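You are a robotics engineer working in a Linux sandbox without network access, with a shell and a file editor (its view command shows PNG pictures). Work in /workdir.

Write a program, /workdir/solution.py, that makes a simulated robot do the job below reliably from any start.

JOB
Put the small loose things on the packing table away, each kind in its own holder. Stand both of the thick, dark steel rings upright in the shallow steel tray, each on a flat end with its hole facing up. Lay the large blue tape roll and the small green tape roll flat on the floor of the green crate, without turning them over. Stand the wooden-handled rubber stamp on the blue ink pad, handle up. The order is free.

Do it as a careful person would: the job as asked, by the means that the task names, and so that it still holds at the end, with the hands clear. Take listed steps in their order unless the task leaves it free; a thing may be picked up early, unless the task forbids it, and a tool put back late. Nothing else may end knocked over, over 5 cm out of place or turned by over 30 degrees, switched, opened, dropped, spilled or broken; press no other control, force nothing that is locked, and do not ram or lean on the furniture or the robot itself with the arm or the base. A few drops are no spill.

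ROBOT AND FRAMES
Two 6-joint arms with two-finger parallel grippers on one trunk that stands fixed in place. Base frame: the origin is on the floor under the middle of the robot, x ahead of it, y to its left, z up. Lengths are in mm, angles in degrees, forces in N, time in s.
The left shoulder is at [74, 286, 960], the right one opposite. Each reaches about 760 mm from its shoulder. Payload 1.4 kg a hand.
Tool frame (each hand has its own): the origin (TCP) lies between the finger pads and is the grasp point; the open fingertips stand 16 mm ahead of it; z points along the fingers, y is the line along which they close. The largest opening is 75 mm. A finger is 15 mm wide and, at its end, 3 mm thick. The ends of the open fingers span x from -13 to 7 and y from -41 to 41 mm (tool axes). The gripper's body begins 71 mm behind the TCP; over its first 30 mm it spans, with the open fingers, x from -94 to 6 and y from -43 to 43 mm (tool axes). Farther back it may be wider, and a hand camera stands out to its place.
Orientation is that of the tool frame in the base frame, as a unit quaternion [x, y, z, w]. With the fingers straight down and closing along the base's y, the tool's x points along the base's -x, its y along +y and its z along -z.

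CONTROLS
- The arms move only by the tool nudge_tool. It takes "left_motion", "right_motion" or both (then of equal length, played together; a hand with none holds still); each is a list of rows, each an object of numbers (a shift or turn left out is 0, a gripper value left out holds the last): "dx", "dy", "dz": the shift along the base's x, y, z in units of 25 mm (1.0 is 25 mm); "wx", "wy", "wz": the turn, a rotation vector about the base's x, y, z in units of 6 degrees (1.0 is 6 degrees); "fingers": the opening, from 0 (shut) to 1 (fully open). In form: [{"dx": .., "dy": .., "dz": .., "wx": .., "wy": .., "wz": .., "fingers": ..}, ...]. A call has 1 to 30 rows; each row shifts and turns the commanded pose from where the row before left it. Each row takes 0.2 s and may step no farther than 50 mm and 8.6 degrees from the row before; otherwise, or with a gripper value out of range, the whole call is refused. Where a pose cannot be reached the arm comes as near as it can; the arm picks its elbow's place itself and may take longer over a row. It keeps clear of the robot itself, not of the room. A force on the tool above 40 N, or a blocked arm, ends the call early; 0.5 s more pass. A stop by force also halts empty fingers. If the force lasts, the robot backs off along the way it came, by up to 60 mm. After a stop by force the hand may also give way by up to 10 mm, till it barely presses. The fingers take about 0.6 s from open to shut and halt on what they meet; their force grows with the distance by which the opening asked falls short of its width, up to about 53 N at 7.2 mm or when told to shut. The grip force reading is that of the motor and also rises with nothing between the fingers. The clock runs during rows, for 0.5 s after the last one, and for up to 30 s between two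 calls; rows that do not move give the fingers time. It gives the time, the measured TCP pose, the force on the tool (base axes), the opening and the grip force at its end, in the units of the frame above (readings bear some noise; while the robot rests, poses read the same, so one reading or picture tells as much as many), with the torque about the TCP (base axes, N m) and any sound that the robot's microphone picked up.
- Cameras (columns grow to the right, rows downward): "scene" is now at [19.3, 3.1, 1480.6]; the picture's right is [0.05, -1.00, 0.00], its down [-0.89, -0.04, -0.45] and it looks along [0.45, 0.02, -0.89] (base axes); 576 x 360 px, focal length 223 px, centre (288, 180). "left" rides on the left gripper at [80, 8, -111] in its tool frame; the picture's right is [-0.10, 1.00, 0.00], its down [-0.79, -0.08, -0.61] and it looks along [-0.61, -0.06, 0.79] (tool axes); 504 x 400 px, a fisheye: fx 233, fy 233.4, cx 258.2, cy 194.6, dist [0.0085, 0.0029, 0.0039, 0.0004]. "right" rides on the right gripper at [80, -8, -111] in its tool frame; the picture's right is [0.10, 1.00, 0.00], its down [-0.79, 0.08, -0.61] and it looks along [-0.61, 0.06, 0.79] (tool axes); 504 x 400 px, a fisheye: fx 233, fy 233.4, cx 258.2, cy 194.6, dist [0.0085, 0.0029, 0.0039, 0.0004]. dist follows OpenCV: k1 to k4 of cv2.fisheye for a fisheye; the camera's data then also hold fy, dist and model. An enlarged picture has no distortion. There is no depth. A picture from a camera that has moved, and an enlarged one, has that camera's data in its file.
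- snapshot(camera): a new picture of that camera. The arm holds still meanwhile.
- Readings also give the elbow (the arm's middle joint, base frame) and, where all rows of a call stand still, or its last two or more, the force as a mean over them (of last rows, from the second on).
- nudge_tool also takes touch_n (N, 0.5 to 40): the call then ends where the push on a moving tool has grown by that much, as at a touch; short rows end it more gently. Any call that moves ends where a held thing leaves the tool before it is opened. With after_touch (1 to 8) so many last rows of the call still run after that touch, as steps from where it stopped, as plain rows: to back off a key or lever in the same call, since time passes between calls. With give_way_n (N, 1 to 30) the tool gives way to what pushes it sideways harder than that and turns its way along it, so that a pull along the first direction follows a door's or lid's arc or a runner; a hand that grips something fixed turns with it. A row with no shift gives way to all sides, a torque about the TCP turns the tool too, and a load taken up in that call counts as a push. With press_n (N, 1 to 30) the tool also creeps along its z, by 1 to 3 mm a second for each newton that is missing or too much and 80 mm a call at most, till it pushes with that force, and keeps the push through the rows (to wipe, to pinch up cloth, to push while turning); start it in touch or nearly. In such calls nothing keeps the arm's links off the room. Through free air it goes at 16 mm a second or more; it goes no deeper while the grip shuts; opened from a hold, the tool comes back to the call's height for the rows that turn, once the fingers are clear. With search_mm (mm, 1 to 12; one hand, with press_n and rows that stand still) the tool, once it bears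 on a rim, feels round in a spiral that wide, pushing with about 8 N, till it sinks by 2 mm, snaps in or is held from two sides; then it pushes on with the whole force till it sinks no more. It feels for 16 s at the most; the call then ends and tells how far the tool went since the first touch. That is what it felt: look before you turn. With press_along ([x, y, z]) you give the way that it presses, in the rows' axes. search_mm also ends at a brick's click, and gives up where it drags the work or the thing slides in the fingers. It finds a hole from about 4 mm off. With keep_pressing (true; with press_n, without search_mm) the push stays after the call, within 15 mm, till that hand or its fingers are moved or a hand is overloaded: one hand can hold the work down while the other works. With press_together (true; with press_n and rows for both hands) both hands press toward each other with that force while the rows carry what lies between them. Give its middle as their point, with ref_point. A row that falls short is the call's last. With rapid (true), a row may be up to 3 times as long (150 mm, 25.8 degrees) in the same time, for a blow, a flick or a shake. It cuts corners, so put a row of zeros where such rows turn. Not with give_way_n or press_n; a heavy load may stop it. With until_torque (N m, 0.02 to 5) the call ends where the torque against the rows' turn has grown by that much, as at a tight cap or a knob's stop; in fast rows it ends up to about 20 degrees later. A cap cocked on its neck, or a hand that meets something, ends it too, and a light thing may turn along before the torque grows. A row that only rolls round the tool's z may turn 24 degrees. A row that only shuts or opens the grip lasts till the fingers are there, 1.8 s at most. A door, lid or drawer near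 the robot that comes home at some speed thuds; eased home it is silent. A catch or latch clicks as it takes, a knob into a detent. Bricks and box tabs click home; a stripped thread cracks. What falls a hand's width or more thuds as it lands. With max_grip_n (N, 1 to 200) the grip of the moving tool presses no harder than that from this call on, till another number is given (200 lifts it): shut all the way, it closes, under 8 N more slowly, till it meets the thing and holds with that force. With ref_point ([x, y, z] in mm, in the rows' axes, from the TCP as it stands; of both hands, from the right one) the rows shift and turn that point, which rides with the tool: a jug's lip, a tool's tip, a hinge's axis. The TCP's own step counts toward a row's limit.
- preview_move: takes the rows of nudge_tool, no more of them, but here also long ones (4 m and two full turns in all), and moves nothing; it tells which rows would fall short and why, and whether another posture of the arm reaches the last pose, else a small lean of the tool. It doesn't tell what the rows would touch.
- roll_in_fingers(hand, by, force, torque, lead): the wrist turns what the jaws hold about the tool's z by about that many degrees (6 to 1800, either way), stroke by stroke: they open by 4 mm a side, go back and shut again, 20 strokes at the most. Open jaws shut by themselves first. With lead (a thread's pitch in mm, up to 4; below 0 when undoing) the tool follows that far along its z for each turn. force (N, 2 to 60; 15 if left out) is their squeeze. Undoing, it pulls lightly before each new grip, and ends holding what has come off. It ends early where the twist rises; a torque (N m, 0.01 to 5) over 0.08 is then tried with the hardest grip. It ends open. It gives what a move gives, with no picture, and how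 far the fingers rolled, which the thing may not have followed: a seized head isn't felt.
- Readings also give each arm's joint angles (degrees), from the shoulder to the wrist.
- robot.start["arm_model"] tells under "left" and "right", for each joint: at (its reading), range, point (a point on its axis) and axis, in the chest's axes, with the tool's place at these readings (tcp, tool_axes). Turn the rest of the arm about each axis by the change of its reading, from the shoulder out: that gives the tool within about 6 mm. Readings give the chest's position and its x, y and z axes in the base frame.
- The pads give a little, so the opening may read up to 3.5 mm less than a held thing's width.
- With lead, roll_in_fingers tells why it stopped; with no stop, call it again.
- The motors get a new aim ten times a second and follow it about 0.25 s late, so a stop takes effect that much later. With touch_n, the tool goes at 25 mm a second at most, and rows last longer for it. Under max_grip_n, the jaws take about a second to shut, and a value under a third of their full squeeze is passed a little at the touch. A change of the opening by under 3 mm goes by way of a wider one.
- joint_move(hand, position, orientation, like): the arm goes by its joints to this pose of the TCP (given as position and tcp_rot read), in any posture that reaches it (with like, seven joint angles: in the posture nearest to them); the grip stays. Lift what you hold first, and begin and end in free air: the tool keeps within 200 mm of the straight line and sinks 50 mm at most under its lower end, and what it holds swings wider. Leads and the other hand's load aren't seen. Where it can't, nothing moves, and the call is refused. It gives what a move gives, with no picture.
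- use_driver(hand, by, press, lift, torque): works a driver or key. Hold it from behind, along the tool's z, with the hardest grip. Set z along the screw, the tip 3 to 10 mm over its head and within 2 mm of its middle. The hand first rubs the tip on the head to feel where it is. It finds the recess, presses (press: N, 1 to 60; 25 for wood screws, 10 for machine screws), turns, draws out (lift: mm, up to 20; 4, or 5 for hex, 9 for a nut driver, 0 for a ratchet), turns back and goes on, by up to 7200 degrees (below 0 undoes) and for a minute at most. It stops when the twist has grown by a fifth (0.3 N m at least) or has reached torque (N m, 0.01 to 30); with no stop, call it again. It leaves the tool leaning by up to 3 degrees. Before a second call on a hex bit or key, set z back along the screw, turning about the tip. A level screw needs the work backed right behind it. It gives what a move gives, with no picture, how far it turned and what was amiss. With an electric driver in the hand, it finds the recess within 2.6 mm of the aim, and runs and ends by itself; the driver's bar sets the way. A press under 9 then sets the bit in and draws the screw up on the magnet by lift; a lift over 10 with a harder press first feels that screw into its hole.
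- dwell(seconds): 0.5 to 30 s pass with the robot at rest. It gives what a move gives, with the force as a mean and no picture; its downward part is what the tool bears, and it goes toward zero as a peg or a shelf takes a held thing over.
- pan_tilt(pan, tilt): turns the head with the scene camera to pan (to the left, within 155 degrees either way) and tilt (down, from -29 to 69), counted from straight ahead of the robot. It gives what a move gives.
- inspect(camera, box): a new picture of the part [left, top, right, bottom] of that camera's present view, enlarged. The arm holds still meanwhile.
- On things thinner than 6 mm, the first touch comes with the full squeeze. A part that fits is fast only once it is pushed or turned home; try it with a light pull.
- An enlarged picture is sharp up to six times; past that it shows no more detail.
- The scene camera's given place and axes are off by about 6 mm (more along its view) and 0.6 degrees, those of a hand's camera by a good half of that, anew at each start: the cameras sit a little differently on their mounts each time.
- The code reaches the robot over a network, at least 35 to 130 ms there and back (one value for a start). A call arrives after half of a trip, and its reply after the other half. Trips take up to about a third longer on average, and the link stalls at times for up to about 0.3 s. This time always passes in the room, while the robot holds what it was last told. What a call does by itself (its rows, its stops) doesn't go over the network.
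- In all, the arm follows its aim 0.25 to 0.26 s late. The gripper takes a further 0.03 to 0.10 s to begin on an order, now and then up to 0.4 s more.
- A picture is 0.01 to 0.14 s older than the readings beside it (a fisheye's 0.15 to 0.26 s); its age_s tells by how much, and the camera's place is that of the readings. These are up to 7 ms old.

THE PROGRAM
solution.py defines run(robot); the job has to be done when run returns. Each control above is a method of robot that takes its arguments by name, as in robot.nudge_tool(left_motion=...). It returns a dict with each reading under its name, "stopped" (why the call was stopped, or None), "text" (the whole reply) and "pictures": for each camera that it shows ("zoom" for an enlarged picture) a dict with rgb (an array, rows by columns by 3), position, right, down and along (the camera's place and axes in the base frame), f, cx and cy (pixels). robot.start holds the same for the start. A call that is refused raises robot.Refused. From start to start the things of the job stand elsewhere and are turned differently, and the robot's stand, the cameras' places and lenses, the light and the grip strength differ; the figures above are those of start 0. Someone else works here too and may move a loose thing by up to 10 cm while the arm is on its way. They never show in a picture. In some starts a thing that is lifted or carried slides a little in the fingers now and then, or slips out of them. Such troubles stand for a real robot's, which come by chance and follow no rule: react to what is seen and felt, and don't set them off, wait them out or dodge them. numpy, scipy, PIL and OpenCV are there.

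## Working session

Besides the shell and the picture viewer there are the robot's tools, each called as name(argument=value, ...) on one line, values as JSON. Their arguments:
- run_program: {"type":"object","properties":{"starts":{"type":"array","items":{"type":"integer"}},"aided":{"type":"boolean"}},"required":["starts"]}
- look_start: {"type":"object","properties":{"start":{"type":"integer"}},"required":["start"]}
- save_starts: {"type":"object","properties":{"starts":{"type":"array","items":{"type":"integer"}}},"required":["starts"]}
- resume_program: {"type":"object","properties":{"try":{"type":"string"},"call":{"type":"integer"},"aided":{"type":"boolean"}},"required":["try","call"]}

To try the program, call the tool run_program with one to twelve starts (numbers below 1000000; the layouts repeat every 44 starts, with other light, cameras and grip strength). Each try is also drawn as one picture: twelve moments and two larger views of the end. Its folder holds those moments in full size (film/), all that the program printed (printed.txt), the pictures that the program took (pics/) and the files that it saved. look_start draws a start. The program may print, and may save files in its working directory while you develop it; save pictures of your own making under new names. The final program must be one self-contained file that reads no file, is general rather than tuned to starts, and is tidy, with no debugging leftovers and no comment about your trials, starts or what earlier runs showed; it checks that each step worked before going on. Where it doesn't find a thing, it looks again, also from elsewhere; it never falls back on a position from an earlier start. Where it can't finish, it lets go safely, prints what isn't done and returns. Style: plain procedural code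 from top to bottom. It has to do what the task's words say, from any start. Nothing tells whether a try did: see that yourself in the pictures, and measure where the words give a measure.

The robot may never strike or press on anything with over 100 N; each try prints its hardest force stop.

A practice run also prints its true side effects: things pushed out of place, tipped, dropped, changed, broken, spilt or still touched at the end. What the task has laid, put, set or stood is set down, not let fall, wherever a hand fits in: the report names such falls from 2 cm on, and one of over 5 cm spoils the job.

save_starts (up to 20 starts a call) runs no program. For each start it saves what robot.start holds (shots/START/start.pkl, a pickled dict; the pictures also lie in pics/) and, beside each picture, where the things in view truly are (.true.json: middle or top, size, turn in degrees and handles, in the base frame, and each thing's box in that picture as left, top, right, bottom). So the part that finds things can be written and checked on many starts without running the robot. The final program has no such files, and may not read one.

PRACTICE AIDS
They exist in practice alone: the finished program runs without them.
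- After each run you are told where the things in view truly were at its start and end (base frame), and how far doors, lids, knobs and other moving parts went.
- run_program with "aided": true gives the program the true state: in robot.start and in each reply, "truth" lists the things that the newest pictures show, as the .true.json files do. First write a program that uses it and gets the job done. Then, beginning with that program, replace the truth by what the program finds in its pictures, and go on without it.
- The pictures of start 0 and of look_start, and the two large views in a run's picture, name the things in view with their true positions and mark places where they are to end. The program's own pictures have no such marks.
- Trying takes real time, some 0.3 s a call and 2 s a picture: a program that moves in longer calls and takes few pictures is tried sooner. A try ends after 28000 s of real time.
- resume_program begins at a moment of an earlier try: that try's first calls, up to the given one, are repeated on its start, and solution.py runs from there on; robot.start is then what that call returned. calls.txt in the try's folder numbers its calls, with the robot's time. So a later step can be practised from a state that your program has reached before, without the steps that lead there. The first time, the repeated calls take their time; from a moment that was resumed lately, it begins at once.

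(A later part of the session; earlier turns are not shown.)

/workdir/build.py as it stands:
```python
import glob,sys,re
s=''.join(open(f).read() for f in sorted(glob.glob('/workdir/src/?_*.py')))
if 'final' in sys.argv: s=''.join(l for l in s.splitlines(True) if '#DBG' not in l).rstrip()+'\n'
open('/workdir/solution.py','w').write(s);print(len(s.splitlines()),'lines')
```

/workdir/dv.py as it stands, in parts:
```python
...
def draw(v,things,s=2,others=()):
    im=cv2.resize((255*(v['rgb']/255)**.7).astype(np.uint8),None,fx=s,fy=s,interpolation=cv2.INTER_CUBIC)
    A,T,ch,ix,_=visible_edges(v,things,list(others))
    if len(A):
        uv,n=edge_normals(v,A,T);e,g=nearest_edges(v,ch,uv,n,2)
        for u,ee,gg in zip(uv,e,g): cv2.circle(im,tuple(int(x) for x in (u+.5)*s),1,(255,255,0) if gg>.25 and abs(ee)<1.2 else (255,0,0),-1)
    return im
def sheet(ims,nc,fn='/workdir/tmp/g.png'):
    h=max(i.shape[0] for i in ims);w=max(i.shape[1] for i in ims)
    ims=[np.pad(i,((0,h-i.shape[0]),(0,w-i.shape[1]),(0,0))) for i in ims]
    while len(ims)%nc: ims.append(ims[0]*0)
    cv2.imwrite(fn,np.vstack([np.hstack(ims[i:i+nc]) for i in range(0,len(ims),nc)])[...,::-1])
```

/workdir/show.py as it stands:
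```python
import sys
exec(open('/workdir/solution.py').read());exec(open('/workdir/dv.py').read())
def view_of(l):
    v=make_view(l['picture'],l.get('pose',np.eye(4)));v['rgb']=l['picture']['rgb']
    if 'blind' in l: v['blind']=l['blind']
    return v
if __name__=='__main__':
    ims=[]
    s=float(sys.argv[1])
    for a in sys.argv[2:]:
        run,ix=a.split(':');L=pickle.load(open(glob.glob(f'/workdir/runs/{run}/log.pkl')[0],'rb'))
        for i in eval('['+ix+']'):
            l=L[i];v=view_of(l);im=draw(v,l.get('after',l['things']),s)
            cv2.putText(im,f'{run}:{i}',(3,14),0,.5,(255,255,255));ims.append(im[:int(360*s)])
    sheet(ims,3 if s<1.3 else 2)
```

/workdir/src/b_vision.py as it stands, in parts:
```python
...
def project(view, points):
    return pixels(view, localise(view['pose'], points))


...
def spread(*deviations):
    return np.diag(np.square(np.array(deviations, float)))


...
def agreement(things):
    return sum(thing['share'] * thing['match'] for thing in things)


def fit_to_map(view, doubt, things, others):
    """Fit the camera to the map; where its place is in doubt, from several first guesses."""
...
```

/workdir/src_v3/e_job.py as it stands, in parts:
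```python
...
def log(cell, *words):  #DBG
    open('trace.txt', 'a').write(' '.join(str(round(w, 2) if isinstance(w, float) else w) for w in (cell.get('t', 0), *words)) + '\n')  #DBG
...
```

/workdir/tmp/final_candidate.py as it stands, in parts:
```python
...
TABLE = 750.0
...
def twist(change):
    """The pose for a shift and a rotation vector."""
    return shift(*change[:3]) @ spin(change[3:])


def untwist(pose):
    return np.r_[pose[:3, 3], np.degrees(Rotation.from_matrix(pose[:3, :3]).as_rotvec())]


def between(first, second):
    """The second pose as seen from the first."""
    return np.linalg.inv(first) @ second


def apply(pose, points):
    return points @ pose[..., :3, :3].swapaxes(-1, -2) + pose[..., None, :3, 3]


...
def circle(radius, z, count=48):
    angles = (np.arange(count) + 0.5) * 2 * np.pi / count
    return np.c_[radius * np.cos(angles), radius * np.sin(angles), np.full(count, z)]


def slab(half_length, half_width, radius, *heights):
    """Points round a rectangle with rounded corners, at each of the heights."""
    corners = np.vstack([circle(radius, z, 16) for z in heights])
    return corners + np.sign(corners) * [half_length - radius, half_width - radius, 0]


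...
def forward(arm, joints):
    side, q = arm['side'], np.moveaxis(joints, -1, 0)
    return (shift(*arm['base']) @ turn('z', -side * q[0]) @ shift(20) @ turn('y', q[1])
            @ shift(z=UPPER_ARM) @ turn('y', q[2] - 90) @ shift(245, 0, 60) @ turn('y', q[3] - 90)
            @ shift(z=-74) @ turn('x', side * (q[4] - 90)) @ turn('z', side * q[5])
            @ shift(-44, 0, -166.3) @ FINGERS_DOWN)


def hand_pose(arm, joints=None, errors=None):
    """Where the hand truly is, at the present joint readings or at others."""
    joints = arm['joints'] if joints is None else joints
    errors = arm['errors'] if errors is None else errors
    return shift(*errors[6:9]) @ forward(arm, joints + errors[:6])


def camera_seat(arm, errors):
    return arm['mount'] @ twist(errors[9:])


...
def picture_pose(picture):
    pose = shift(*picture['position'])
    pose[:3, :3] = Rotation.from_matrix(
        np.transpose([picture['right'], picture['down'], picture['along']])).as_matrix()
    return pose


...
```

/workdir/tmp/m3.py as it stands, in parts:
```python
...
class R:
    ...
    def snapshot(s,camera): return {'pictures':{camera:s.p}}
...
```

View /workdir/tmp/g.png

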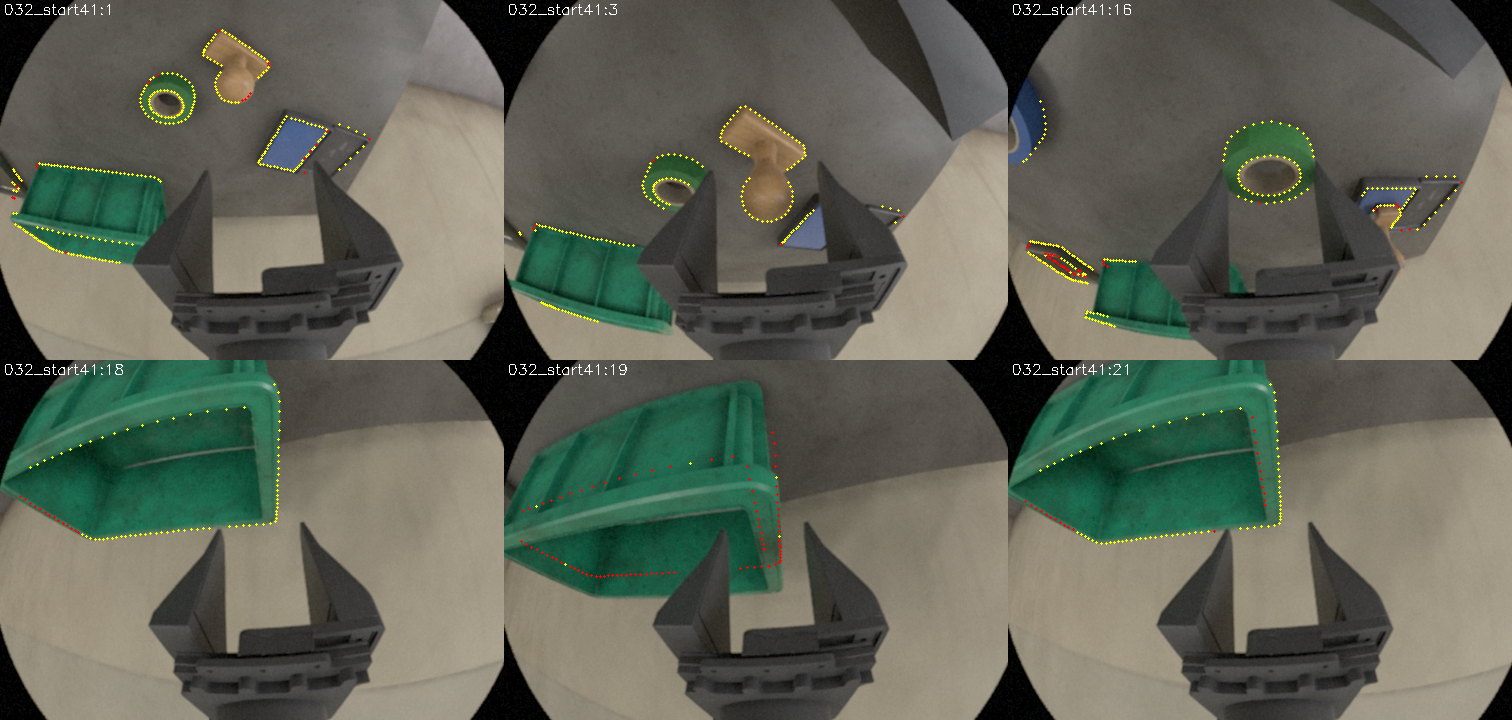

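```bash
cd /workdir && cat > tmp/d42.py <<'E'
import sys
exec(open('show.py').read().split("if __name__")[0])
L=pickle.load(open('runs/032_start41/log.pkl','rb'))
ims=[]
for i,l in enumerate(L):
    a=l['arm']
    if a is None: continue
    v=view_of(l)
    things=[t for t in l['after'] if t is not a['held'] and not (a['held'] and t['kind']==a['held']['kind'])]
    ch,rem,fitted=fit_to_map(v,spread(15,15,15,3,3,3),things,[])
    cam=v['pose']@twist(ch)
    hand=cam@np.linalg.inv(camera_seat(a,a['errors']))
    nom=forward(a,a['joints'])
    tilt=np.degrees(np.arccos(-nom[2,2]))
    print(i,a['joints'],'tilt',round(tilt),'dev',(hand-nom)[:3,3],untwist(between(nom,hand))[3:],'ch',ch,round(agreement(fitted),1), a['held'] and a['held']['kind'])
    if i in(18,19,21,22,23,24): v['pose']=cam;ims.append(draw(v,fitted,1)[:360])
sheet(ims,3)
E
OMP_NUM_THREADS=1 python3 tmp/d42.py
```

```text
1 [-39.3  -5.2 128.3  41.   92.3   9.4] tilt 16 dev [-8.7 19.6  8.9] [ 0.2 -7.  -0.9] ch [-0.2 -1.8  0.1 -0.2 -0.1 -0.1] 3.8 None
2 [-35.3   4.6 131.9  35.6  92.7  13.1] tilt 8 dev [-6.  19.6  5.3] [ 0.5 -6.8 -0.9] ch [-0.3 -1.1 -0.1 -0.2  0.1  0.1] 3.0 None
3 [-35.5  10.9 136.1  25.1  92.6  13. ] tilt 8 dev [-5.3 19.7  6.2] [ 0.6 -6.5 -0.6] ch [ 0.3 -0.  -0.3  0.  -0.1  0. ] 2.3 None
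4 [-48.   32.8  86.6  62.3  75.5 -68.8] tilt 15 dev [-11.9  23.7   8.1] [-6.2 -1.   1. ] ch [ 1.5  0.5 -0.   0.3 -0.2 -0.2] 4.5 stamp
5 [-48.8  34.9  90.3  55.8  75.3 -69.2] tilt 15 dev [-12.1  24.2   8.4] [-6.2 -1.1  0.9] ch [ 0.8  0.3 -0.2  0.1 -0.1 -0.1] 4.2 stamp
6 [-49.   31.8  84.3  65.1  75.3 -69.2] tilt 15 dev [-12.8  24.    6.8] [-6.3 -1.3  0.8] ch [ 0.3 -0.7  0.8 -0.1 -0.1 -0.1] 5.1 None
12 [-22.   17.3 114.8  39.6  87.8  -3.4] tilt 9 dev [-4.  15.4  6.7] [-1.6 -6.4 -0.5] ch [-0.4 -0.4 -0.2 -0.1  0.   0. ] 4.3 None
13 [-22.9  24.5 120.3  26.4  88.   -3.7] tilt 9 dev [-3.2 16.2  7.3] [-1.7 -6.5 -0.4] ch [-0.1 -0.6  0.  -0.1  0.   0.1] 3.0 None
14 [-23.2  29.  121.6  20.8  88.   -3.9] tilt 9 dev [-2.6 15.9  7.4] [-1.7 -6.6 -0.3] ch [-0.2 -0.6  0.  -0.2  0.   0.1] 2.3 None
15 [-32.    7.4 133.   30.8  88.9  -1.9] tilt 9 dev [-5.  17.9  6.8] [-1.3 -6.6 -0.5] ch [ 0.3  0.2 -0.2  0.  -0.  -0. ] 2.0 green
16 [-32.2  12.3 135.4  24.2  88.6  -2.6] tilt 8 dev [-5.4 19.2  6.4] [-1.4 -6.4 -0.6] ch [ 0.6  0.1 -0.   0.1 -0.  -0. ] 1.7 green
17 [-32.1   4.7 131.2  34.8  88.7  -2.7] tilt 9 dev [-5.3 18.3  6.7] [-1.4 -6.7 -0.5] ch [ 0.1 -0.2  0.1 -0.1 -0.  -0. ] 3.0 None
18 [-21.5  56.3  34.6  62.7  93.    6.3] tilt 27 dev [ 1.8 15.2 31.9] [-0.3 -9.5 -1. ] ch [-0.4 -5.9  3.1 -1.2  0.1  0.2] 0.9 None
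19 [-22.6  62.1  33.2  62.3  91.4   4.1] tilt 22 dev [ 2.9 15.9  8.5] [-0.2 -5.3 -0.6] ch [  0.5 -16.3  10.4   3.   -0.7  -0.2] 0.7 None
21 [-22.4  58.1  32.   64.1  92.1   4.7] tilt 26 dev [ 1.  14.8 33.3] [-0.4 -9.9 -0.9] ch [ 0.  -6.   2.6 -1.1  0.   0. ] 0.8 None
22 [-22.8  61.6  34.   62.9  91.2   4. ] tilt 22 dev [ 1.4 17.7  7.9] [-0.1 -5.3 -0.5] ch [  3.4 -16.8  10.9   3.4  -0.8  -0.3] 0.7 None
23 [-22.8  59.5  47.   51.7  91.4   4.2] tilt 22 dev [-4.6 12.8 18.1] [-1.5 -6.4  0.5] ch [  0.4 -13.4  -1.8   2.4  -0.3   1.4] 0.4 None
24 [-26.1  27.6  83.6  47.8  88.7   2.4] tilt 21 dev [-6.3 13.8 12.1] [-0.7 -6.9 -0.3] ch [ 2.9 -2.1  1.2 -0.1 -0.3 -0.3] 1.4 None
25 [ 30.6  25.2 105.4  60.9  88.3   2.1] tilt 12 dev [-3.2 -6.7 -3.7] [-1.5 -6.9 -0.3] ch [-1.7  0.   0.5  0.1  0.4 -0. ] 1.3 None
26 [ 30.7  31.2 110.4  50.4  88.3   2.4] tilt 12 dev [-2.  -6.7 -3.8] [-1.3 -6.9 -1.2] ch [-1.9  0.4  0.5  0.1  0.8 -0.8] 1.0 None
27 [ 30.7  35.8 111.8  44.1  88.2   2.4] tilt 12 dev [-2.2 -6.8 -3.2] [-1.1 -6.8 -1.2] ch [-1.6  0.4  0.3  0.   0.7 -0.9] 1.0 None
28 [-10.8  51.5  45.9  81.4  94.4 -70.1] tilt 5 dev [-4.3  6.9  5.9] [-6.1 -1.  -1.1] ch [-0.8 -0.9  0.3 -0.1  0.1 -0. ] 2.2 blue
29 [-15.8  60.5  50.4  72.4  80.4 -76.6] tilt 10 dev [-3.3 11.2  3.6] [-6.   0.   0.2] ch [-0.4 -0.5 -0.5  0.1  0.1 -0. ] 0.5 blue
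30 [-15.6  60.8  43.   80.7  80.7 -76.6] tilt 10 dev [-5.1 10.6  3. ] [-6.1 -0.1  0.3] ch [-1.  -0.3  0.1 -0.1  0.1  0.1] 1.1 None
31 [-23.6  -0.5 135.2  33.1 113.   51.4] tilt 26 dev [-2.5 13.3 10.4] [ 4.2 -4.9 -3. ] ch [ 0.   1.2 -0.9  0.2 -0.1  0.1] 2.6 None
32 [-23.7   9.9 143.2  16.  113.1  51.6] tilt 25 dev [-0.4 14.9 10.7] [ 2.5 -4.3 -3.3] ch [-5.3  3.4  0.5  0.8  1.2  0.7] 2.0 None
33 [-23.8  16.2 145.    7.6 112.9  51.7] tilt 25 dev [-3.1 13.  11.4] [ 4.  -4.7 -2.4] ch [ 1.   0.8 -1.8  0.2 -0.5  0.3] 1.6 None
34 [-11.3  59.7  32.3  74.4  62.  -58.9] tilt 31 dev [-8.1 10.4  6. ] [-5.  -1.3  2. ] ch [-0.6 -0.9 -1.  -0.2  0.1  0.1] 1.7 green
35 [-11.2  68.5  39.1  62.3  62.8 -58.4] tilt 29 dev [-6.7  8.3  4.3] [-5.7 -0.6  2.2] ch [-1.1  0.2  1.2  0.5  0.2  0.6] 0.5 green
36 [-11.4  65.   37.6  65.9  62.3 -58.6] tilt 30 dev [-8.4  9.1  5.5] [-5.  -1.2  2.1] ch [-0.4 -0.5 -0.2 -0.2  0.   0.2] 1.2 None
37 [-24.8  22.3  91.4  33.1  91.7   3.2] tilt 33 dev [-6.4 11.8 16.4] [-0.8 -6.6 -1. ] ch [ 0.2 -1.2  0.4 -0.2 -0.1 -0.1] 1.9 None
38 [-25.2  23.9  97.9  24.1  91.4   2.9] tilt 34 dev [-6.3 12.3 16.9] [-0.9 -6.6 -1. ] ch [ 0.  -1.   0.5 -0.1  0.  -0.1] 1.1 None
39 [-25.2  27.6 103.3  15.4  91.5   2.8] tilt 34 dev [-6.1 13.5 17.4] [-0.9 -6.4 -0.9] ch [ 1.1  0.4  0.4  0.1 -0.1  0. ] 0.7 None
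40 [-23.   53.6  40.4  52.5  91.3   2.4] tilt 34 dev [-6.   9.6 13.6] [-0.8 -6.4 -1. ] ch [ 0.2 -1.4  0.4 -0.2 -0.1 -0.1] 1.8 None
```

View /workdir/tmp/g.png

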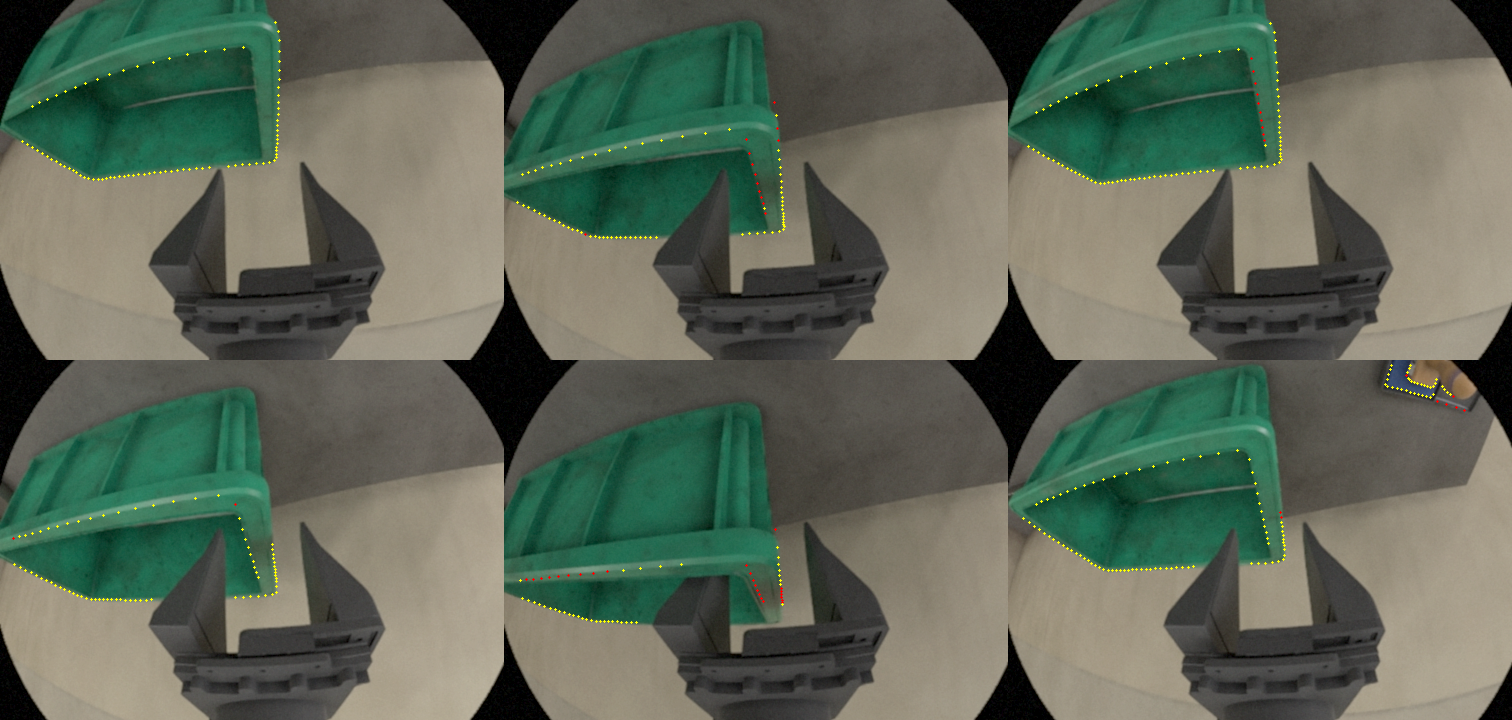

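```bash
cd /workdir && cat > tmp/d43.py <<'E'
import sys
exec(open('show.py').read().split("if __name__")[0])
L=pickle.load(open('runs/032_start41/log.pkl','rb'))
ims=[]
E=L[40]['arm']['errors'];print(E, L[18]['arm']['errors'])
crate=[t for t in L[20]['after'] if t['kind']=='crate']
for i in (18,19):
  for E in (L[18]['arm']['errors'],L[40]['arm']['errors']):
    l=L[i];a=l['arm'];v=view_of(l)
    v['pose']=hand_pose(a,errors=E)@camera_seat(a,E)
    im=draw(v,crate,2)
    for pts,col in((slab(150,102.7,16,128.4),(255,0,255)),(slab(142.5,95.2,14,1.8),(0,255,255))):
        loop=np.vstack([np.linspace(p,q,8) for p,q in zip(pts,np.roll(pts,-1,0))])
        for u in project(v,apply(crate[0]['pose'],loop)): cv2.circle(im,tuple(int(x) for x in (u+.5)*2),1,col,-1)
    ims.append(im[:520,:760]);print(i,l['picture'].get('age_s'))
sheet(ims,2)
M=pickle.load(open('runs/032_start41/moves.pkl','rb'))
for m in M:
    if 128<m['t']<170: print(m['t'],m['start'],m['goal'],m['aim'],m['got'],m['sag'])
E
OMP_NUM_THREADS=1 python3 tmp/d43.py; awk '$2>128 && $2<141' runs/032_start41/calls.txt
```

```text
[  0.6  -0.4  -0.2  -5.9   1.7   1.2 -28.2   3.5   2.3  -2.   -0.4  -5.1  -0.1  -0.2  -0.1] [ -0.6  -1.9   0.5  -5.4   1.    0.1 -21.9   1.4   0.2  -1.7  -0.3  -4.6  -0.   -0.2  -0. ]
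18 0.184
18 0.184
19 0.176
19 0.176
129.7 [-32.   16.2 137.9  16.6  88.7  -2.7] [-32.    4.8 130.9  35.1  88.7  -2.7] [-32.    4.2 130.5  35.5  88.7  -2.7] [-32.1   4.7 131.2  34.8  88.7  -2.7] [0. 0. 0. 0. 0. 0.]
136.2 [-32.    4.4 131.2  34.7  88.7  -2.7] [-21.6  56.1  34.   62.3  92.8   6.3] [-21.4  56.7  33.5  62.8  93.2   6.6] [-21.5  56.3  34.6  62.7  93.    6.3] [ 0.  -0.   0.2 -0.1  0.   0. ]
139.0 [-21.5  56.3  34.6  62.7  93.    6.3] [-22.7  62.1  33.5  62.8  91.5   4.1] [-22.8  62.6  32.7  62.3  91.4   4.1] [-22.6  62.1  33.2  62.3  91.4   4.1] [ 0.1  0.1  0.5  0.1  0.1 -0. ]
144.4 [-22.6  62.7  32.1  63.   91.4   4.1] [-22.6  56.   33.1  62.7  91.6   4.1] [-22.6  55.4  32.4  63.3  91.6   4. ] [-22.6  56.6  30.6  64.6  91.6   4.1] [ 0.1  0.   0.3 -0.2  0.1 -0. ]
148.2 [-22.6  56.6  30.6  64.6  91.6   4.1] [-65.   16.1  84.1  78.1  89.4   2.4] [-65.3  15.2  85.4  77.7  88.9   2.1] [-65.1  15.7  86.9  77.2  89.2   2.6] [ 0.1  0.4 -0.9  0.8  0.1 -0. ]
159.5 [-65.1  15.7  86.5  77.1  89.2   2.6] [-22.5  57.7  33.   64.8  92.    4.7] [-22.3  58.1  32.2  64.1  92.4   4.9] [-22.4  58.1  32.   64.1  92.1   4.7] [ 0.   0.2  0.5  0.3 -0.   0.1]
162.5 [-22.4  58.1  32.   64.1  92.1   4.7] [-22.8  62.4  33.2  63.2  91.4   4.1] [-22.9  62.5  32.9  63.6  91.3   4. ] [-22.8  61.6  34.   62.9  91.2   4. ] [ 0.1  0.4 -0.  -0.   0.   0.1]
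164.2 [-22.8  61.6  34.   62.9  91.2   4. ] [-22.8  62.4  33.2  63.2  91.4   4.1] [-22.8  62.9  32.5  63.8  91.7   4.2] [-22.8  62.2  32.9  63.6  91.4   4.3] [ 0.1 -0.   0.4 -0.2  0.   0.1]
165.6 [-22.8  62.2  32.9  63.6  91.4   4.3] [-22.8  62.4  33.2  63.2  91.4   4.1] [-22.8  63.   33.3  62.8  91.4   3.7] [-22.7  61.8  34.1  62.6  91.4   4. ] [ 0.1 -0.1  0.2  0.   0.   0.1]
168.7 [-22.7  61.8  34.1  62.6  91.4   4. ] [-22.8  60.5  46.4  51.9  91.4   4.1] [-22.8  60.3  46.1  51.8  91.4   4. ] [-22.8  59.5  47.   51.7  91.4   4.2] [ 0.1 -0.4  0.7 -0.3  0.   0.1]
71 129.7 s nudge_tool
72 129.8 s snapshot
73 132.2 s nudge_tool
74 136.2 s nudge_tool
75 136.3 s snapshot
76 139.0 s nudge_tool
77 139.1 s snapshot
```

View /workdir/tmp/g.png

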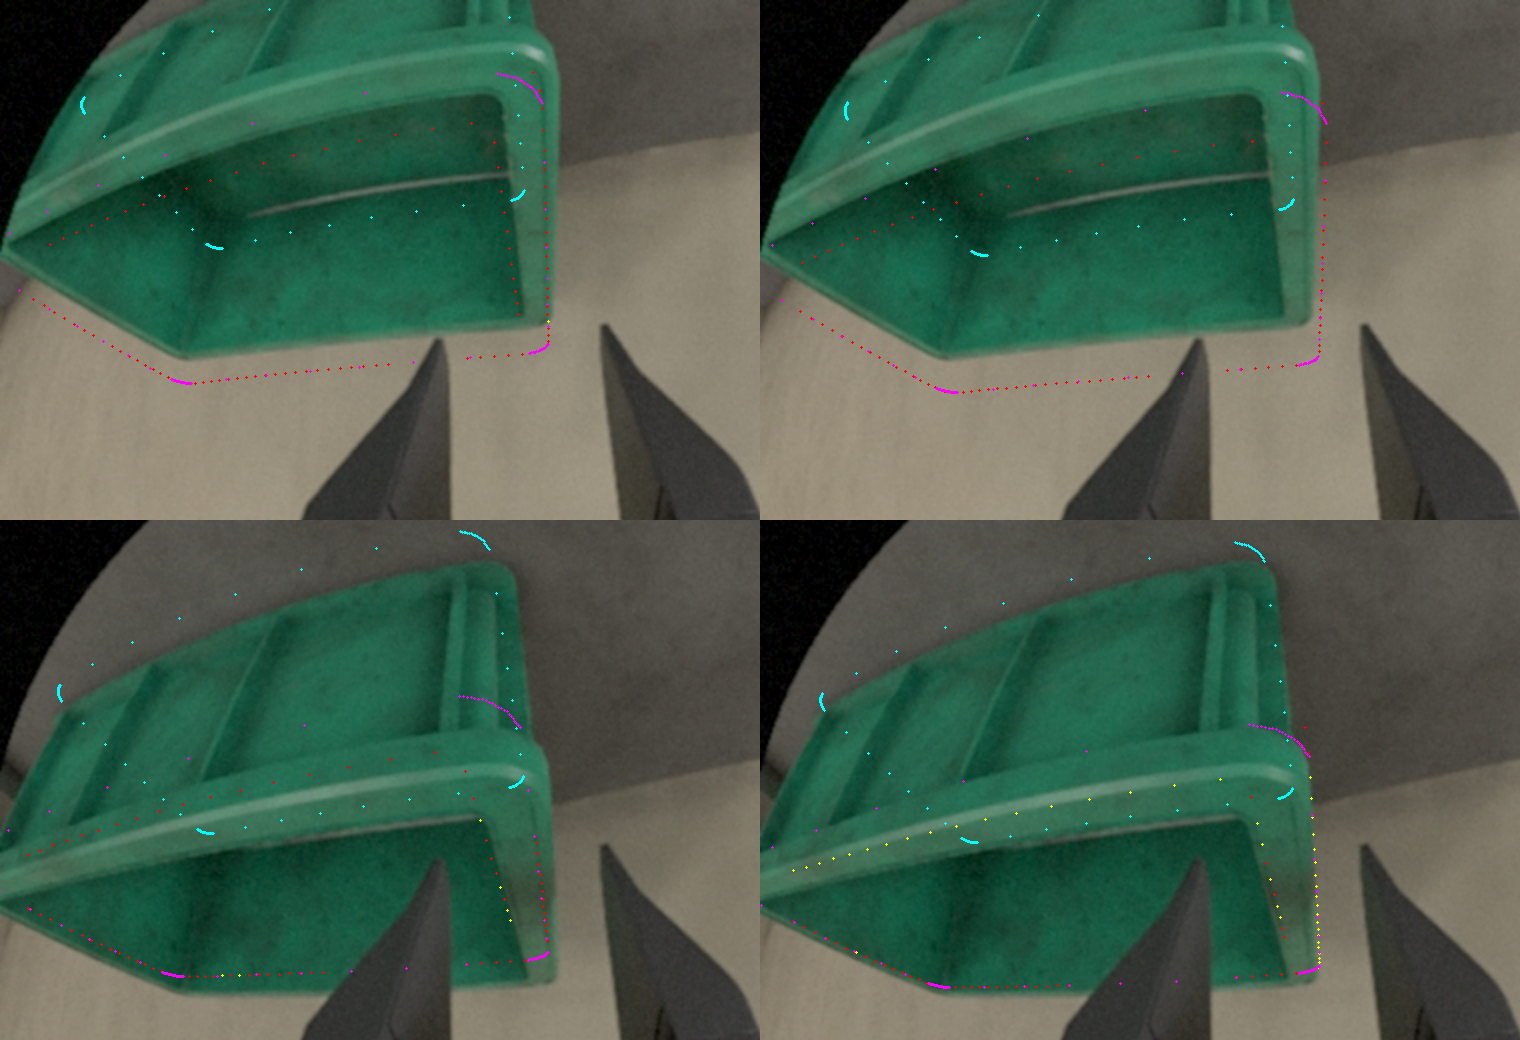

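```bash
cd /workdir && cat > tmp/d44.py <<'E'
import sys
exec(open('show.py').read().split("if __name__")[0])
L=pickle.load(open('runs/032_start41/log.pkl','rb'))
for i,l in enumerate(L):
    a=l['arm']
    if a is None: continue
    print(i,a['joints'],untwist(between(forward(a,a['joints'])@a['mount'],picture_pose(l['picture']))),l['picture']['age_s'])
E
OMP_NUM_THREADS=1 python3 tmp/d44.py | sed -n 9,24p; cut -c1-200 runs/032_start41/trace.txt | grep "look 1[7-9]\|look 2[0-4]\|look 40\|look 3[7-9]"
```

```text
14 [-23.2  29.  121.6  20.8  88.   -3.9] [-0.  -0.1 -0.1  0.  -0.1  0. ] 0.187
15 [-32.    7.4 133.   30.8  88.9  -1.9] [ 0.2  0.  -0.1 -0.  -0.1  0. ] 0.207
16 [-32.2  12.3 135.4  24.2  88.6  -2.6] [ 0.3  0.2  0.1  0.  -0.  -0. ] 0.178
17 [-32.1   4.7 131.2  34.8  88.7  -2.7] [ 0.1  0.1  0.  -0.1 -0.1  0. ] 0.204
18 [-21.5  56.3  34.6  62.7  93.    6.3] [-0.   0.  -0.2  0.  -0.   0.1] 0.184
19 [-22.6  62.1  33.2  62.3  91.4   4.1] [ 0.3  0.  -0.1 -0.  -0.1 -0. ] 0.176
21 [-22.4  58.1  32.   64.1  92.1   4.7] [ 0.2 -1.7 -0.2  0.4 -0.1  0. ] 0.2
22 [-22.8  61.6  34.   62.9  91.2   4. ] [-0.1  0.  -0.2  0.  -0.   0.1] 0.202
23 [-22.8  59.5  47.   51.7  91.4   4.2] [ 0.2  0.  -0.3 -0.  -0.1  0. ] 0.189
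24 [-26.1  27.6  83.6  47.8  88.7   2.4] [ 0.4  0.5 -0.1 -0.1 -0.1  0. ] 0.2
25 [ 30.6  25.2 105.4  60.9  88.3   2.1] [-0.   0.2 -0.3 -0.1  0.   0. ] 0.189
26 [ 30.7  31.2 110.4  50.4  88.3   2.4] [ 0.1  0.3 -0.  -0.1 -0.   0. ] 0.201
27 [ 30.7  35.8 111.8  44.1  88.2   2.4] [ 0.1 -0.2 -0.4  0.  -0.  -0. ] 0.186
28 [-10.8  51.5  45.9  81.4  94.4 -70.1] [-0.2 -0.3  0.1 -0.1 -0.1 -0. ] 0.177
29 [-15.8  60.5  50.4  72.4  80.4 -76.6] [-0.  -0.3 -0.1  0.  -0.1  0. ] 0.19
30 [-15.6  60.8  43.   80.7  80.7 -76.6] [ 0.1 -0.2 -0.   0.  -0.1  0.1] 0.204
129.7 look 17 left [268.  450.  851.5] corr [-0.8 -0.2 -0.1  0.  -0.1  0. ] cr0.2/0.9 pa0.5/0.9 tr0.9/0.8 bl0.3/1.0 gr1.0/1.0 st0.4/0.8
136.2 look 18 left [573.2 520.6 963.7] corr [-10.5  -5.   -9.1   0.3  -1.6  -0.1] cr0.9/0.9
139.0 look 19 left [573.4 529.4 916.1] corr [-0.  0.  0. -0.  0.  0.] cr0.8/0.2
159.5 look 21 left [571.3 527.4 960.7] corr [-0.2 -0.5 -1.6 -0.  -0.4  0.1] cr0.9/0.8
162.5 look 22 left [568.4 528.3 916.8] corr [ 0. -0.  0.  0.  0.  0.] cr0.8/0.3
168.7 look 23 left [568.8 528.9 877.7] corr [-0.  0.  0.  0. -0.  0.] cr0.8/0.3
180.7 look 24 left [449.6 499.  935.4] corr [12.3 -0.6  9.3 -0.2  1.9  0.1] pa0.3/0.8 st0.3/0.9 cr0.9/0.9
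275.7 look 37 left [473.2 508.3 952.8] corr [-6.3 -3.7 -0.9  0.4 -0.9 -0.2] bl0.6/1.0 gr0.6/0.9 cr0.9/0.9
278.3 look 38 left [473.5 511.7 917.2] corr [-0.   0.2 -0.1  0.  -0.  -0. ] bl0.4/1.0 cr0.8/0.9
284.7 look 39 left [472.4 511.9 871.9] corr [-0.1  0.3  0.2  0.  -0.  -0. ] cr0.7/0.9
295.1 look 40 left [584.3 536.6 949.4] corr [ 2.4 -0.8  2.3  0.   0.2  0. ] bl0.6/1.0 gr0.5/0.8 cr0.9/0.9
```

```bash
cd /workdir && cat > tmp/d45.py <<'E'
import sys
exec(open('show.py').read().split("if __name__")[0])
L=pickle.load(open('runs/032_start41/log.pkl','rb'))
v=view_of(L[0])
def back(v,u,z=TABLE):
    d=v['pose'][:3,:3]@np.r_[(np.array(u)-v['centre'])/v['focal'],1];o=v['pose'][:3,3];return o+d*(z-o[2])/d[2]
A,B=back(v,(280,33)),back(v,(0,189));print(A,B)
line=A+np.linspace(0,1.5,60)[:,None]*(B-A)
ims=[]
E=L[40]['arm']['errors']
for i in (17,18,19,21,22,23,24,37,40):
    l=L[i];a=l['arm'];v=view_of(l)
    v['pose']=hand_pose(a,errors=E)@camera_seat(a,E)
    im=draw(v,[t for t in l['after'] if t['kind']=='crate'],1)
    for u in project(v,line): cv2.circle(im,tuple(int(x) for x in (u+.5)),1,(255,0,255),-1)
    cv2.putText(im,str(i),(3,14),0,.5,(255,255,255));ims.append(im[:300]);print(i,v['pose'][:3,3],a['joints'])
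sheet(ims,3)
E
OMP_NUM_THREADS=1 python3 tmp/d45.py
```

```text
[1026.8  254.5  750. ] [518.7 763.3 750. ]
17 [167.9 398.6 937.5] [-32.1   4.7 131.2  34.8  88.7  -2.7]
18 [450.  456.5 992.8] [-21.5  56.3  34.6  62.7  93.    6.3]
19 [450.3 469.5 954.4] [-22.6  62.1  33.2  62.3  91.4   4.1]
21 [447.9 466.1 989.9] [-22.4  58.1  32.   64.1  92.1   4.7]
22 [446.3 469.6 955.9] [-22.8  61.6  34.   62.9  91.2   4. ]
23 [445.3 468.9 916.2] [-22.8  59.5  47.   51.7  91.4   4.2]
24 [335.1 446.5 995.8] [-26.1  27.6  83.6  47.8  88.7   2.4]
37 [350.4 446.1 987. ] [-24.8  22.3  91.4  33.1  91.7   3.2]
40 [458.7 480.4 986.4] [-23.   53.6  40.4  52.5  91.3   2.4]
```

View /workdir/tmp/g.png

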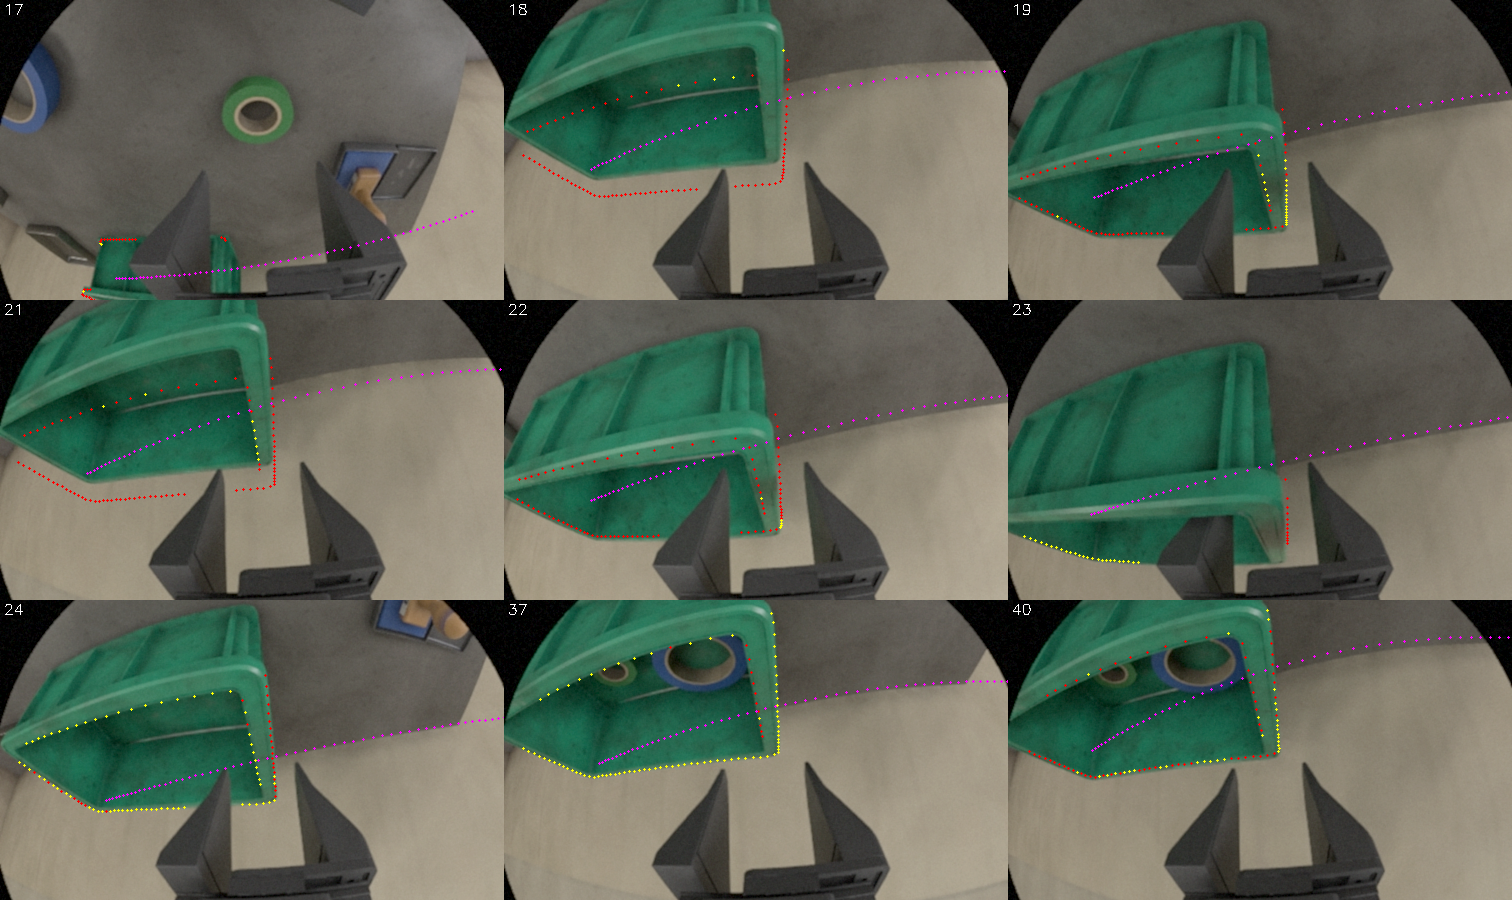

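```bash
cd /workdir && cat > solution.py <<'E'
import pickle
def run(robot):
    out=[]
    for i in range(5):
        r=robot.snapshot(camera='left');out.append(r['pictures']['left']);print(r['t'],r['left_joint angles'],r['left_position'],r['left_contact_force'],r['pictures']['left']['age_s'])
        if i: robot.dwell(seconds=0.5*i)
    pickle.dump(out,open('o.pkl','wb'))
E
```

```text
(no output)
```

resume_program(try="032_start41", call=74)

```text
start 41: the program crashed; ended at 136 s after 1 calls; force stops 0; side effects: none; picture: runs/034_start41/film.png
truly, at the start (base frame, mm): steel bush middle [582.0, 13.0, 765.0], turned -60.0 degrees; steel tray top [782.0, 127.0, 753.0], turned 22.0 degrees; steel bush middle [448.0, 37.0, 765.0], turned -25.0 degrees; masking tape middle [305.0, 190.0, 762.0], turned -65.0 degrees; insulating tape middle [350.0, 432.0, 759.0], turned -54.0 degrees; rubber stamp middle [257.0, 458.0, 789.0], turned 94.0 degrees; ink pad top [307.0, 604.0, 764.0], turned 25.0 degrees; ink pad middle [292.0, 637.0, 758.0], turned 25.0 degrees
truly, at the end (base frame, mm): steel bush middle [582.0, 13.0, 765.0], turned -60.0 degrees; steel tray top [782.0, 127.0, 753.0], turned 22.0 degrees; steel bush middle [448.0, 37.0, 765.0], turned -25.0 degrees; masking tape middle [305.0, 190.0, 762.0], turned -65.0 degrees; insulating tape middle [273.0, 448.0, 759.0], turned -45.0 degrees; bright green crate middle [673.0, 421.0, 815.0], turned -61.0 degrees; ink pad middle [292.0, 637.0, 758.0], turned 25.0 degrees
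Traceback (most recent call last):
  File "solution.py", line 5, in run
    r=robot.snapshot(camera='left');out.append(r['pictures']['left']);print(r['t'],r['left_joint angles'],r['left_position'],r['left_contact_force'],r['pictures']['left']['age_s'])
                                                                            ~^^^^^
KeyError: 't'
```

```bash
cd /workdir && cat > solution.py <<'E'
import pickle
def run(robot):
    out=[]
    for i in range(5):
        r=robot.snapshot(camera='left');p=r['pictures']['left'];out.append(p);print(p['position'],p['along'],p['age_s'])
        if i: r=robot.dwell(seconds=0.5*i);print(r['t'],r['left_joint angles'],r['left_position'],r['left_contact_force'])
    pickle.dump(out,open('o.pkl','wb'))
E
```

```text
(no output)
```

resume_program(try="032_start41", call=74)

```text
start 41: the program ran to its end; ended at 144 s after 9 calls; force stops 0; side effects: none; picture: runs/035_start41/film.png
truly, at the start (base frame, mm): steel bush middle [582.0, 13.0, 765.0], turned -60.0 degrees; steel tray top [782.0, 127.0, 753.0], turned 22.0 degrees; steel bush middle [448.0, 37.0, 765.0], turned -25.0 degrees; masking tape middle [305.0, 190.0, 762.0], turned -65.0 degrees; insulating tape middle [350.0, 432.0, 759.0], turned -54.0 degrees; rubber stamp middle [257.0, 458.0, 789.0], turned 94.0 degrees; ink pad top [307.0, 604.0, 764.0], turned 25.0 degrees; ink pad middle [292.0, 637.0, 758.0], turned 25.0 degrees
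truly, at the end (base frame, mm): steel bush middle [582.0, 13.0, 765.0], turned -60.0 degrees; steel tray top [782.0, 127.0, 753.0], turned 22.0 degrees; steel bush middle [448.0, 37.0, 765.0], turned -25.0 degrees; masking tape middle [305.0, 190.0, 762.0], turned -65.0 degrees; insulating tape middle [273.0, 448.0, 759.0], turned -45.0 degrees; bright green crate middle [673.0, 421.0, 815.0], turned -61.0 degrees; ink pad middle [292.0, 637.0, 758.0], turned 25.0 degrees
[462.6 455.7 990.9] [ 0.8187  0.374  -0.4357] 0.184
[462.6 455.7 990.8] [ 0.8186  0.3739 -0.436 ] 0.19
137.6 [-21.5, 56.3, 0.0, 35.1, 62.7, 93.0, 6.3] [571.9, 506.0, 925.6] [9.1, 4.8, 2.7]
[461.7 455.6 989.4] [ 0.8157  0.373  -0.4421] 0.178
139.4 [-21.5, 56.3, 0.0, 35.1, 62.7, 93.0, 6.3] [571.8, 505.9, 925.6] [10.0, 3.7, 3.1]
[461.7 455.5 989.4] [ 0.8157  0.3729 -0.4422] 0.202
141.6 [-21.5, 56.3, 0.0, 35.1, 62.7, 93.0, 6.3] [571.8, 505.8, 925.6] [9.4, 3.4, 2.5]
[461.7 455.4 989.4] [ 0.8156  0.3729 -0.4424] 0.202
144.4 [-21.5, 56.2, 0.0, 35.2, 62.7, 93.0, 6.3] [571.8, 505.8, 925.6] [8.7, 3.7, 1.0]
```

```bash
cd /workdir && python3 build.py && python3 - <<'E'
import pickle,glob,cv2,numpy as np
f=sorted(glob.glob('runs/03*_start41/o.pkl'))[-1];print(f)
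o=pickle.load(open(f,'rb'))
ims=[p['rgb'][:260].copy() for p in o];ims.append(ims[0]*0)
for im in ims: im[100]=255;im[170]=255
cv2.imwrite('tmp/g.png',np.vstack([np.hstack(ims[:3]),np.hstack(ims[3:])])[...,::-1])
E
```

```text
1639 lines
runs/035_start41/o.pkl
```

View /workdir/tmp/g.png

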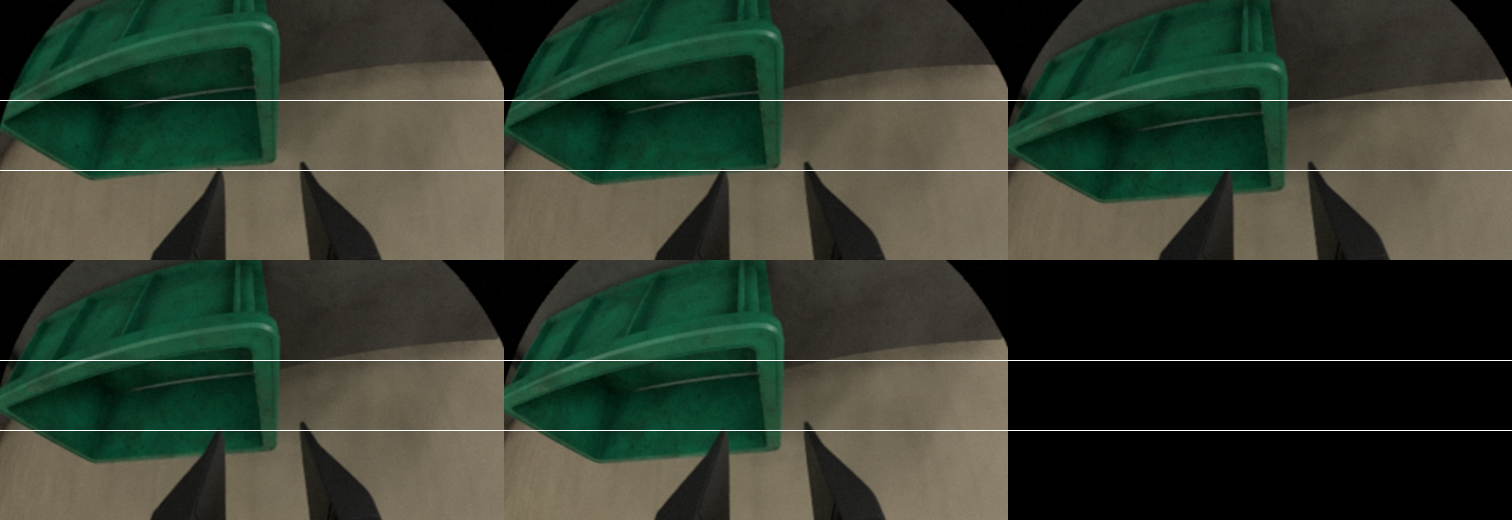

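```bash
cd /workdir && ls runs/031_start41/pics/*.png | xargs -n1 basename | tr '\n' ' '; python3 - <<'E'
import glob,cv2,numpy as np,json
fs=[f for f in sorted(glob.glob('runs/031_start41/pics/*.png')) if 88<int(f.split('/')[-1][:3])<137 and not f.endswith(('103_zoom.png','114_zoom.png'))]
fs+=[f for f in sorted(glob.glob('runs/031_start41/pics/*left.png')) if int(f.split('/')[-1][:3])>196][:7]
ims=[]
for f in fs[:20]:
    im=cv2.resize(cv2.imread(f)[:300,:504],(378,225));cv2.putText(im,f.split('/')[-1][:-4],(3,14),0,.5,(255,255,255));ims.append(im)
while len(ims)%4: ims.append(ims[0]*0)
cv2.imwrite('tmp/g.png',np.vstack([np.hstack(ims[i:i+4]) for i in range(0,len(ims),4)]))
E
```

```text
000_left.png 000_right.png 000_scene.png 005_right.png 012_left.png 016_zoom.png 017_zoom.png 021_left.png 024_left.png 027_left.png 033_left.png 036_left.png 043_left.png 049_zoom.png 050_zoom.png 052_zoom.png 053_zoom.png 055_zoom.png 056_zoom.png 059_zoom.png 060_zoom.png 062_zoom.png 063_zoom.png 067_left.png 070_left.png 074_left.png 079_left.png 083_left.png 089_left.png 093_left.png 095_left.png 102_zoom.png 103_zoom.png 106_left.png 108_left.png 113_zoom.png 114_zoom.png 117_left.png 119_left.png 122_left.png 128_left.png 131_left.png 134_left.png 136_left.png 145_zoom.png 146_zoom.png 150_left.png 152_left.png 155_left.png 160_left.png 164_left.png 171_left.png 176_left.png 178_left.png 180_left.png 185_left.png 191_left.png 198_left.png 202_left.png 205_left.png 208_left.png 213_left.png 218_zoom.png 219_zoom.png 221_zoom.png 222_zoom.png 224_zoom.png 225_zoom.png 227_zoom.png 228_zoom.png 230_zoom.png 231_zoom.png 233_zoom.png 234_zoom.png 236_zoom.png 237_zoom.png 239_zoom.png 240_zoom.png 242_zoom.png 243_zoom.png 245_zoom.png 246_zoom.png 248_zoom.png 249_zoom.png 252_zoom.png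 253_zoom.png 255_zoom.png 256_zoom.png 
```

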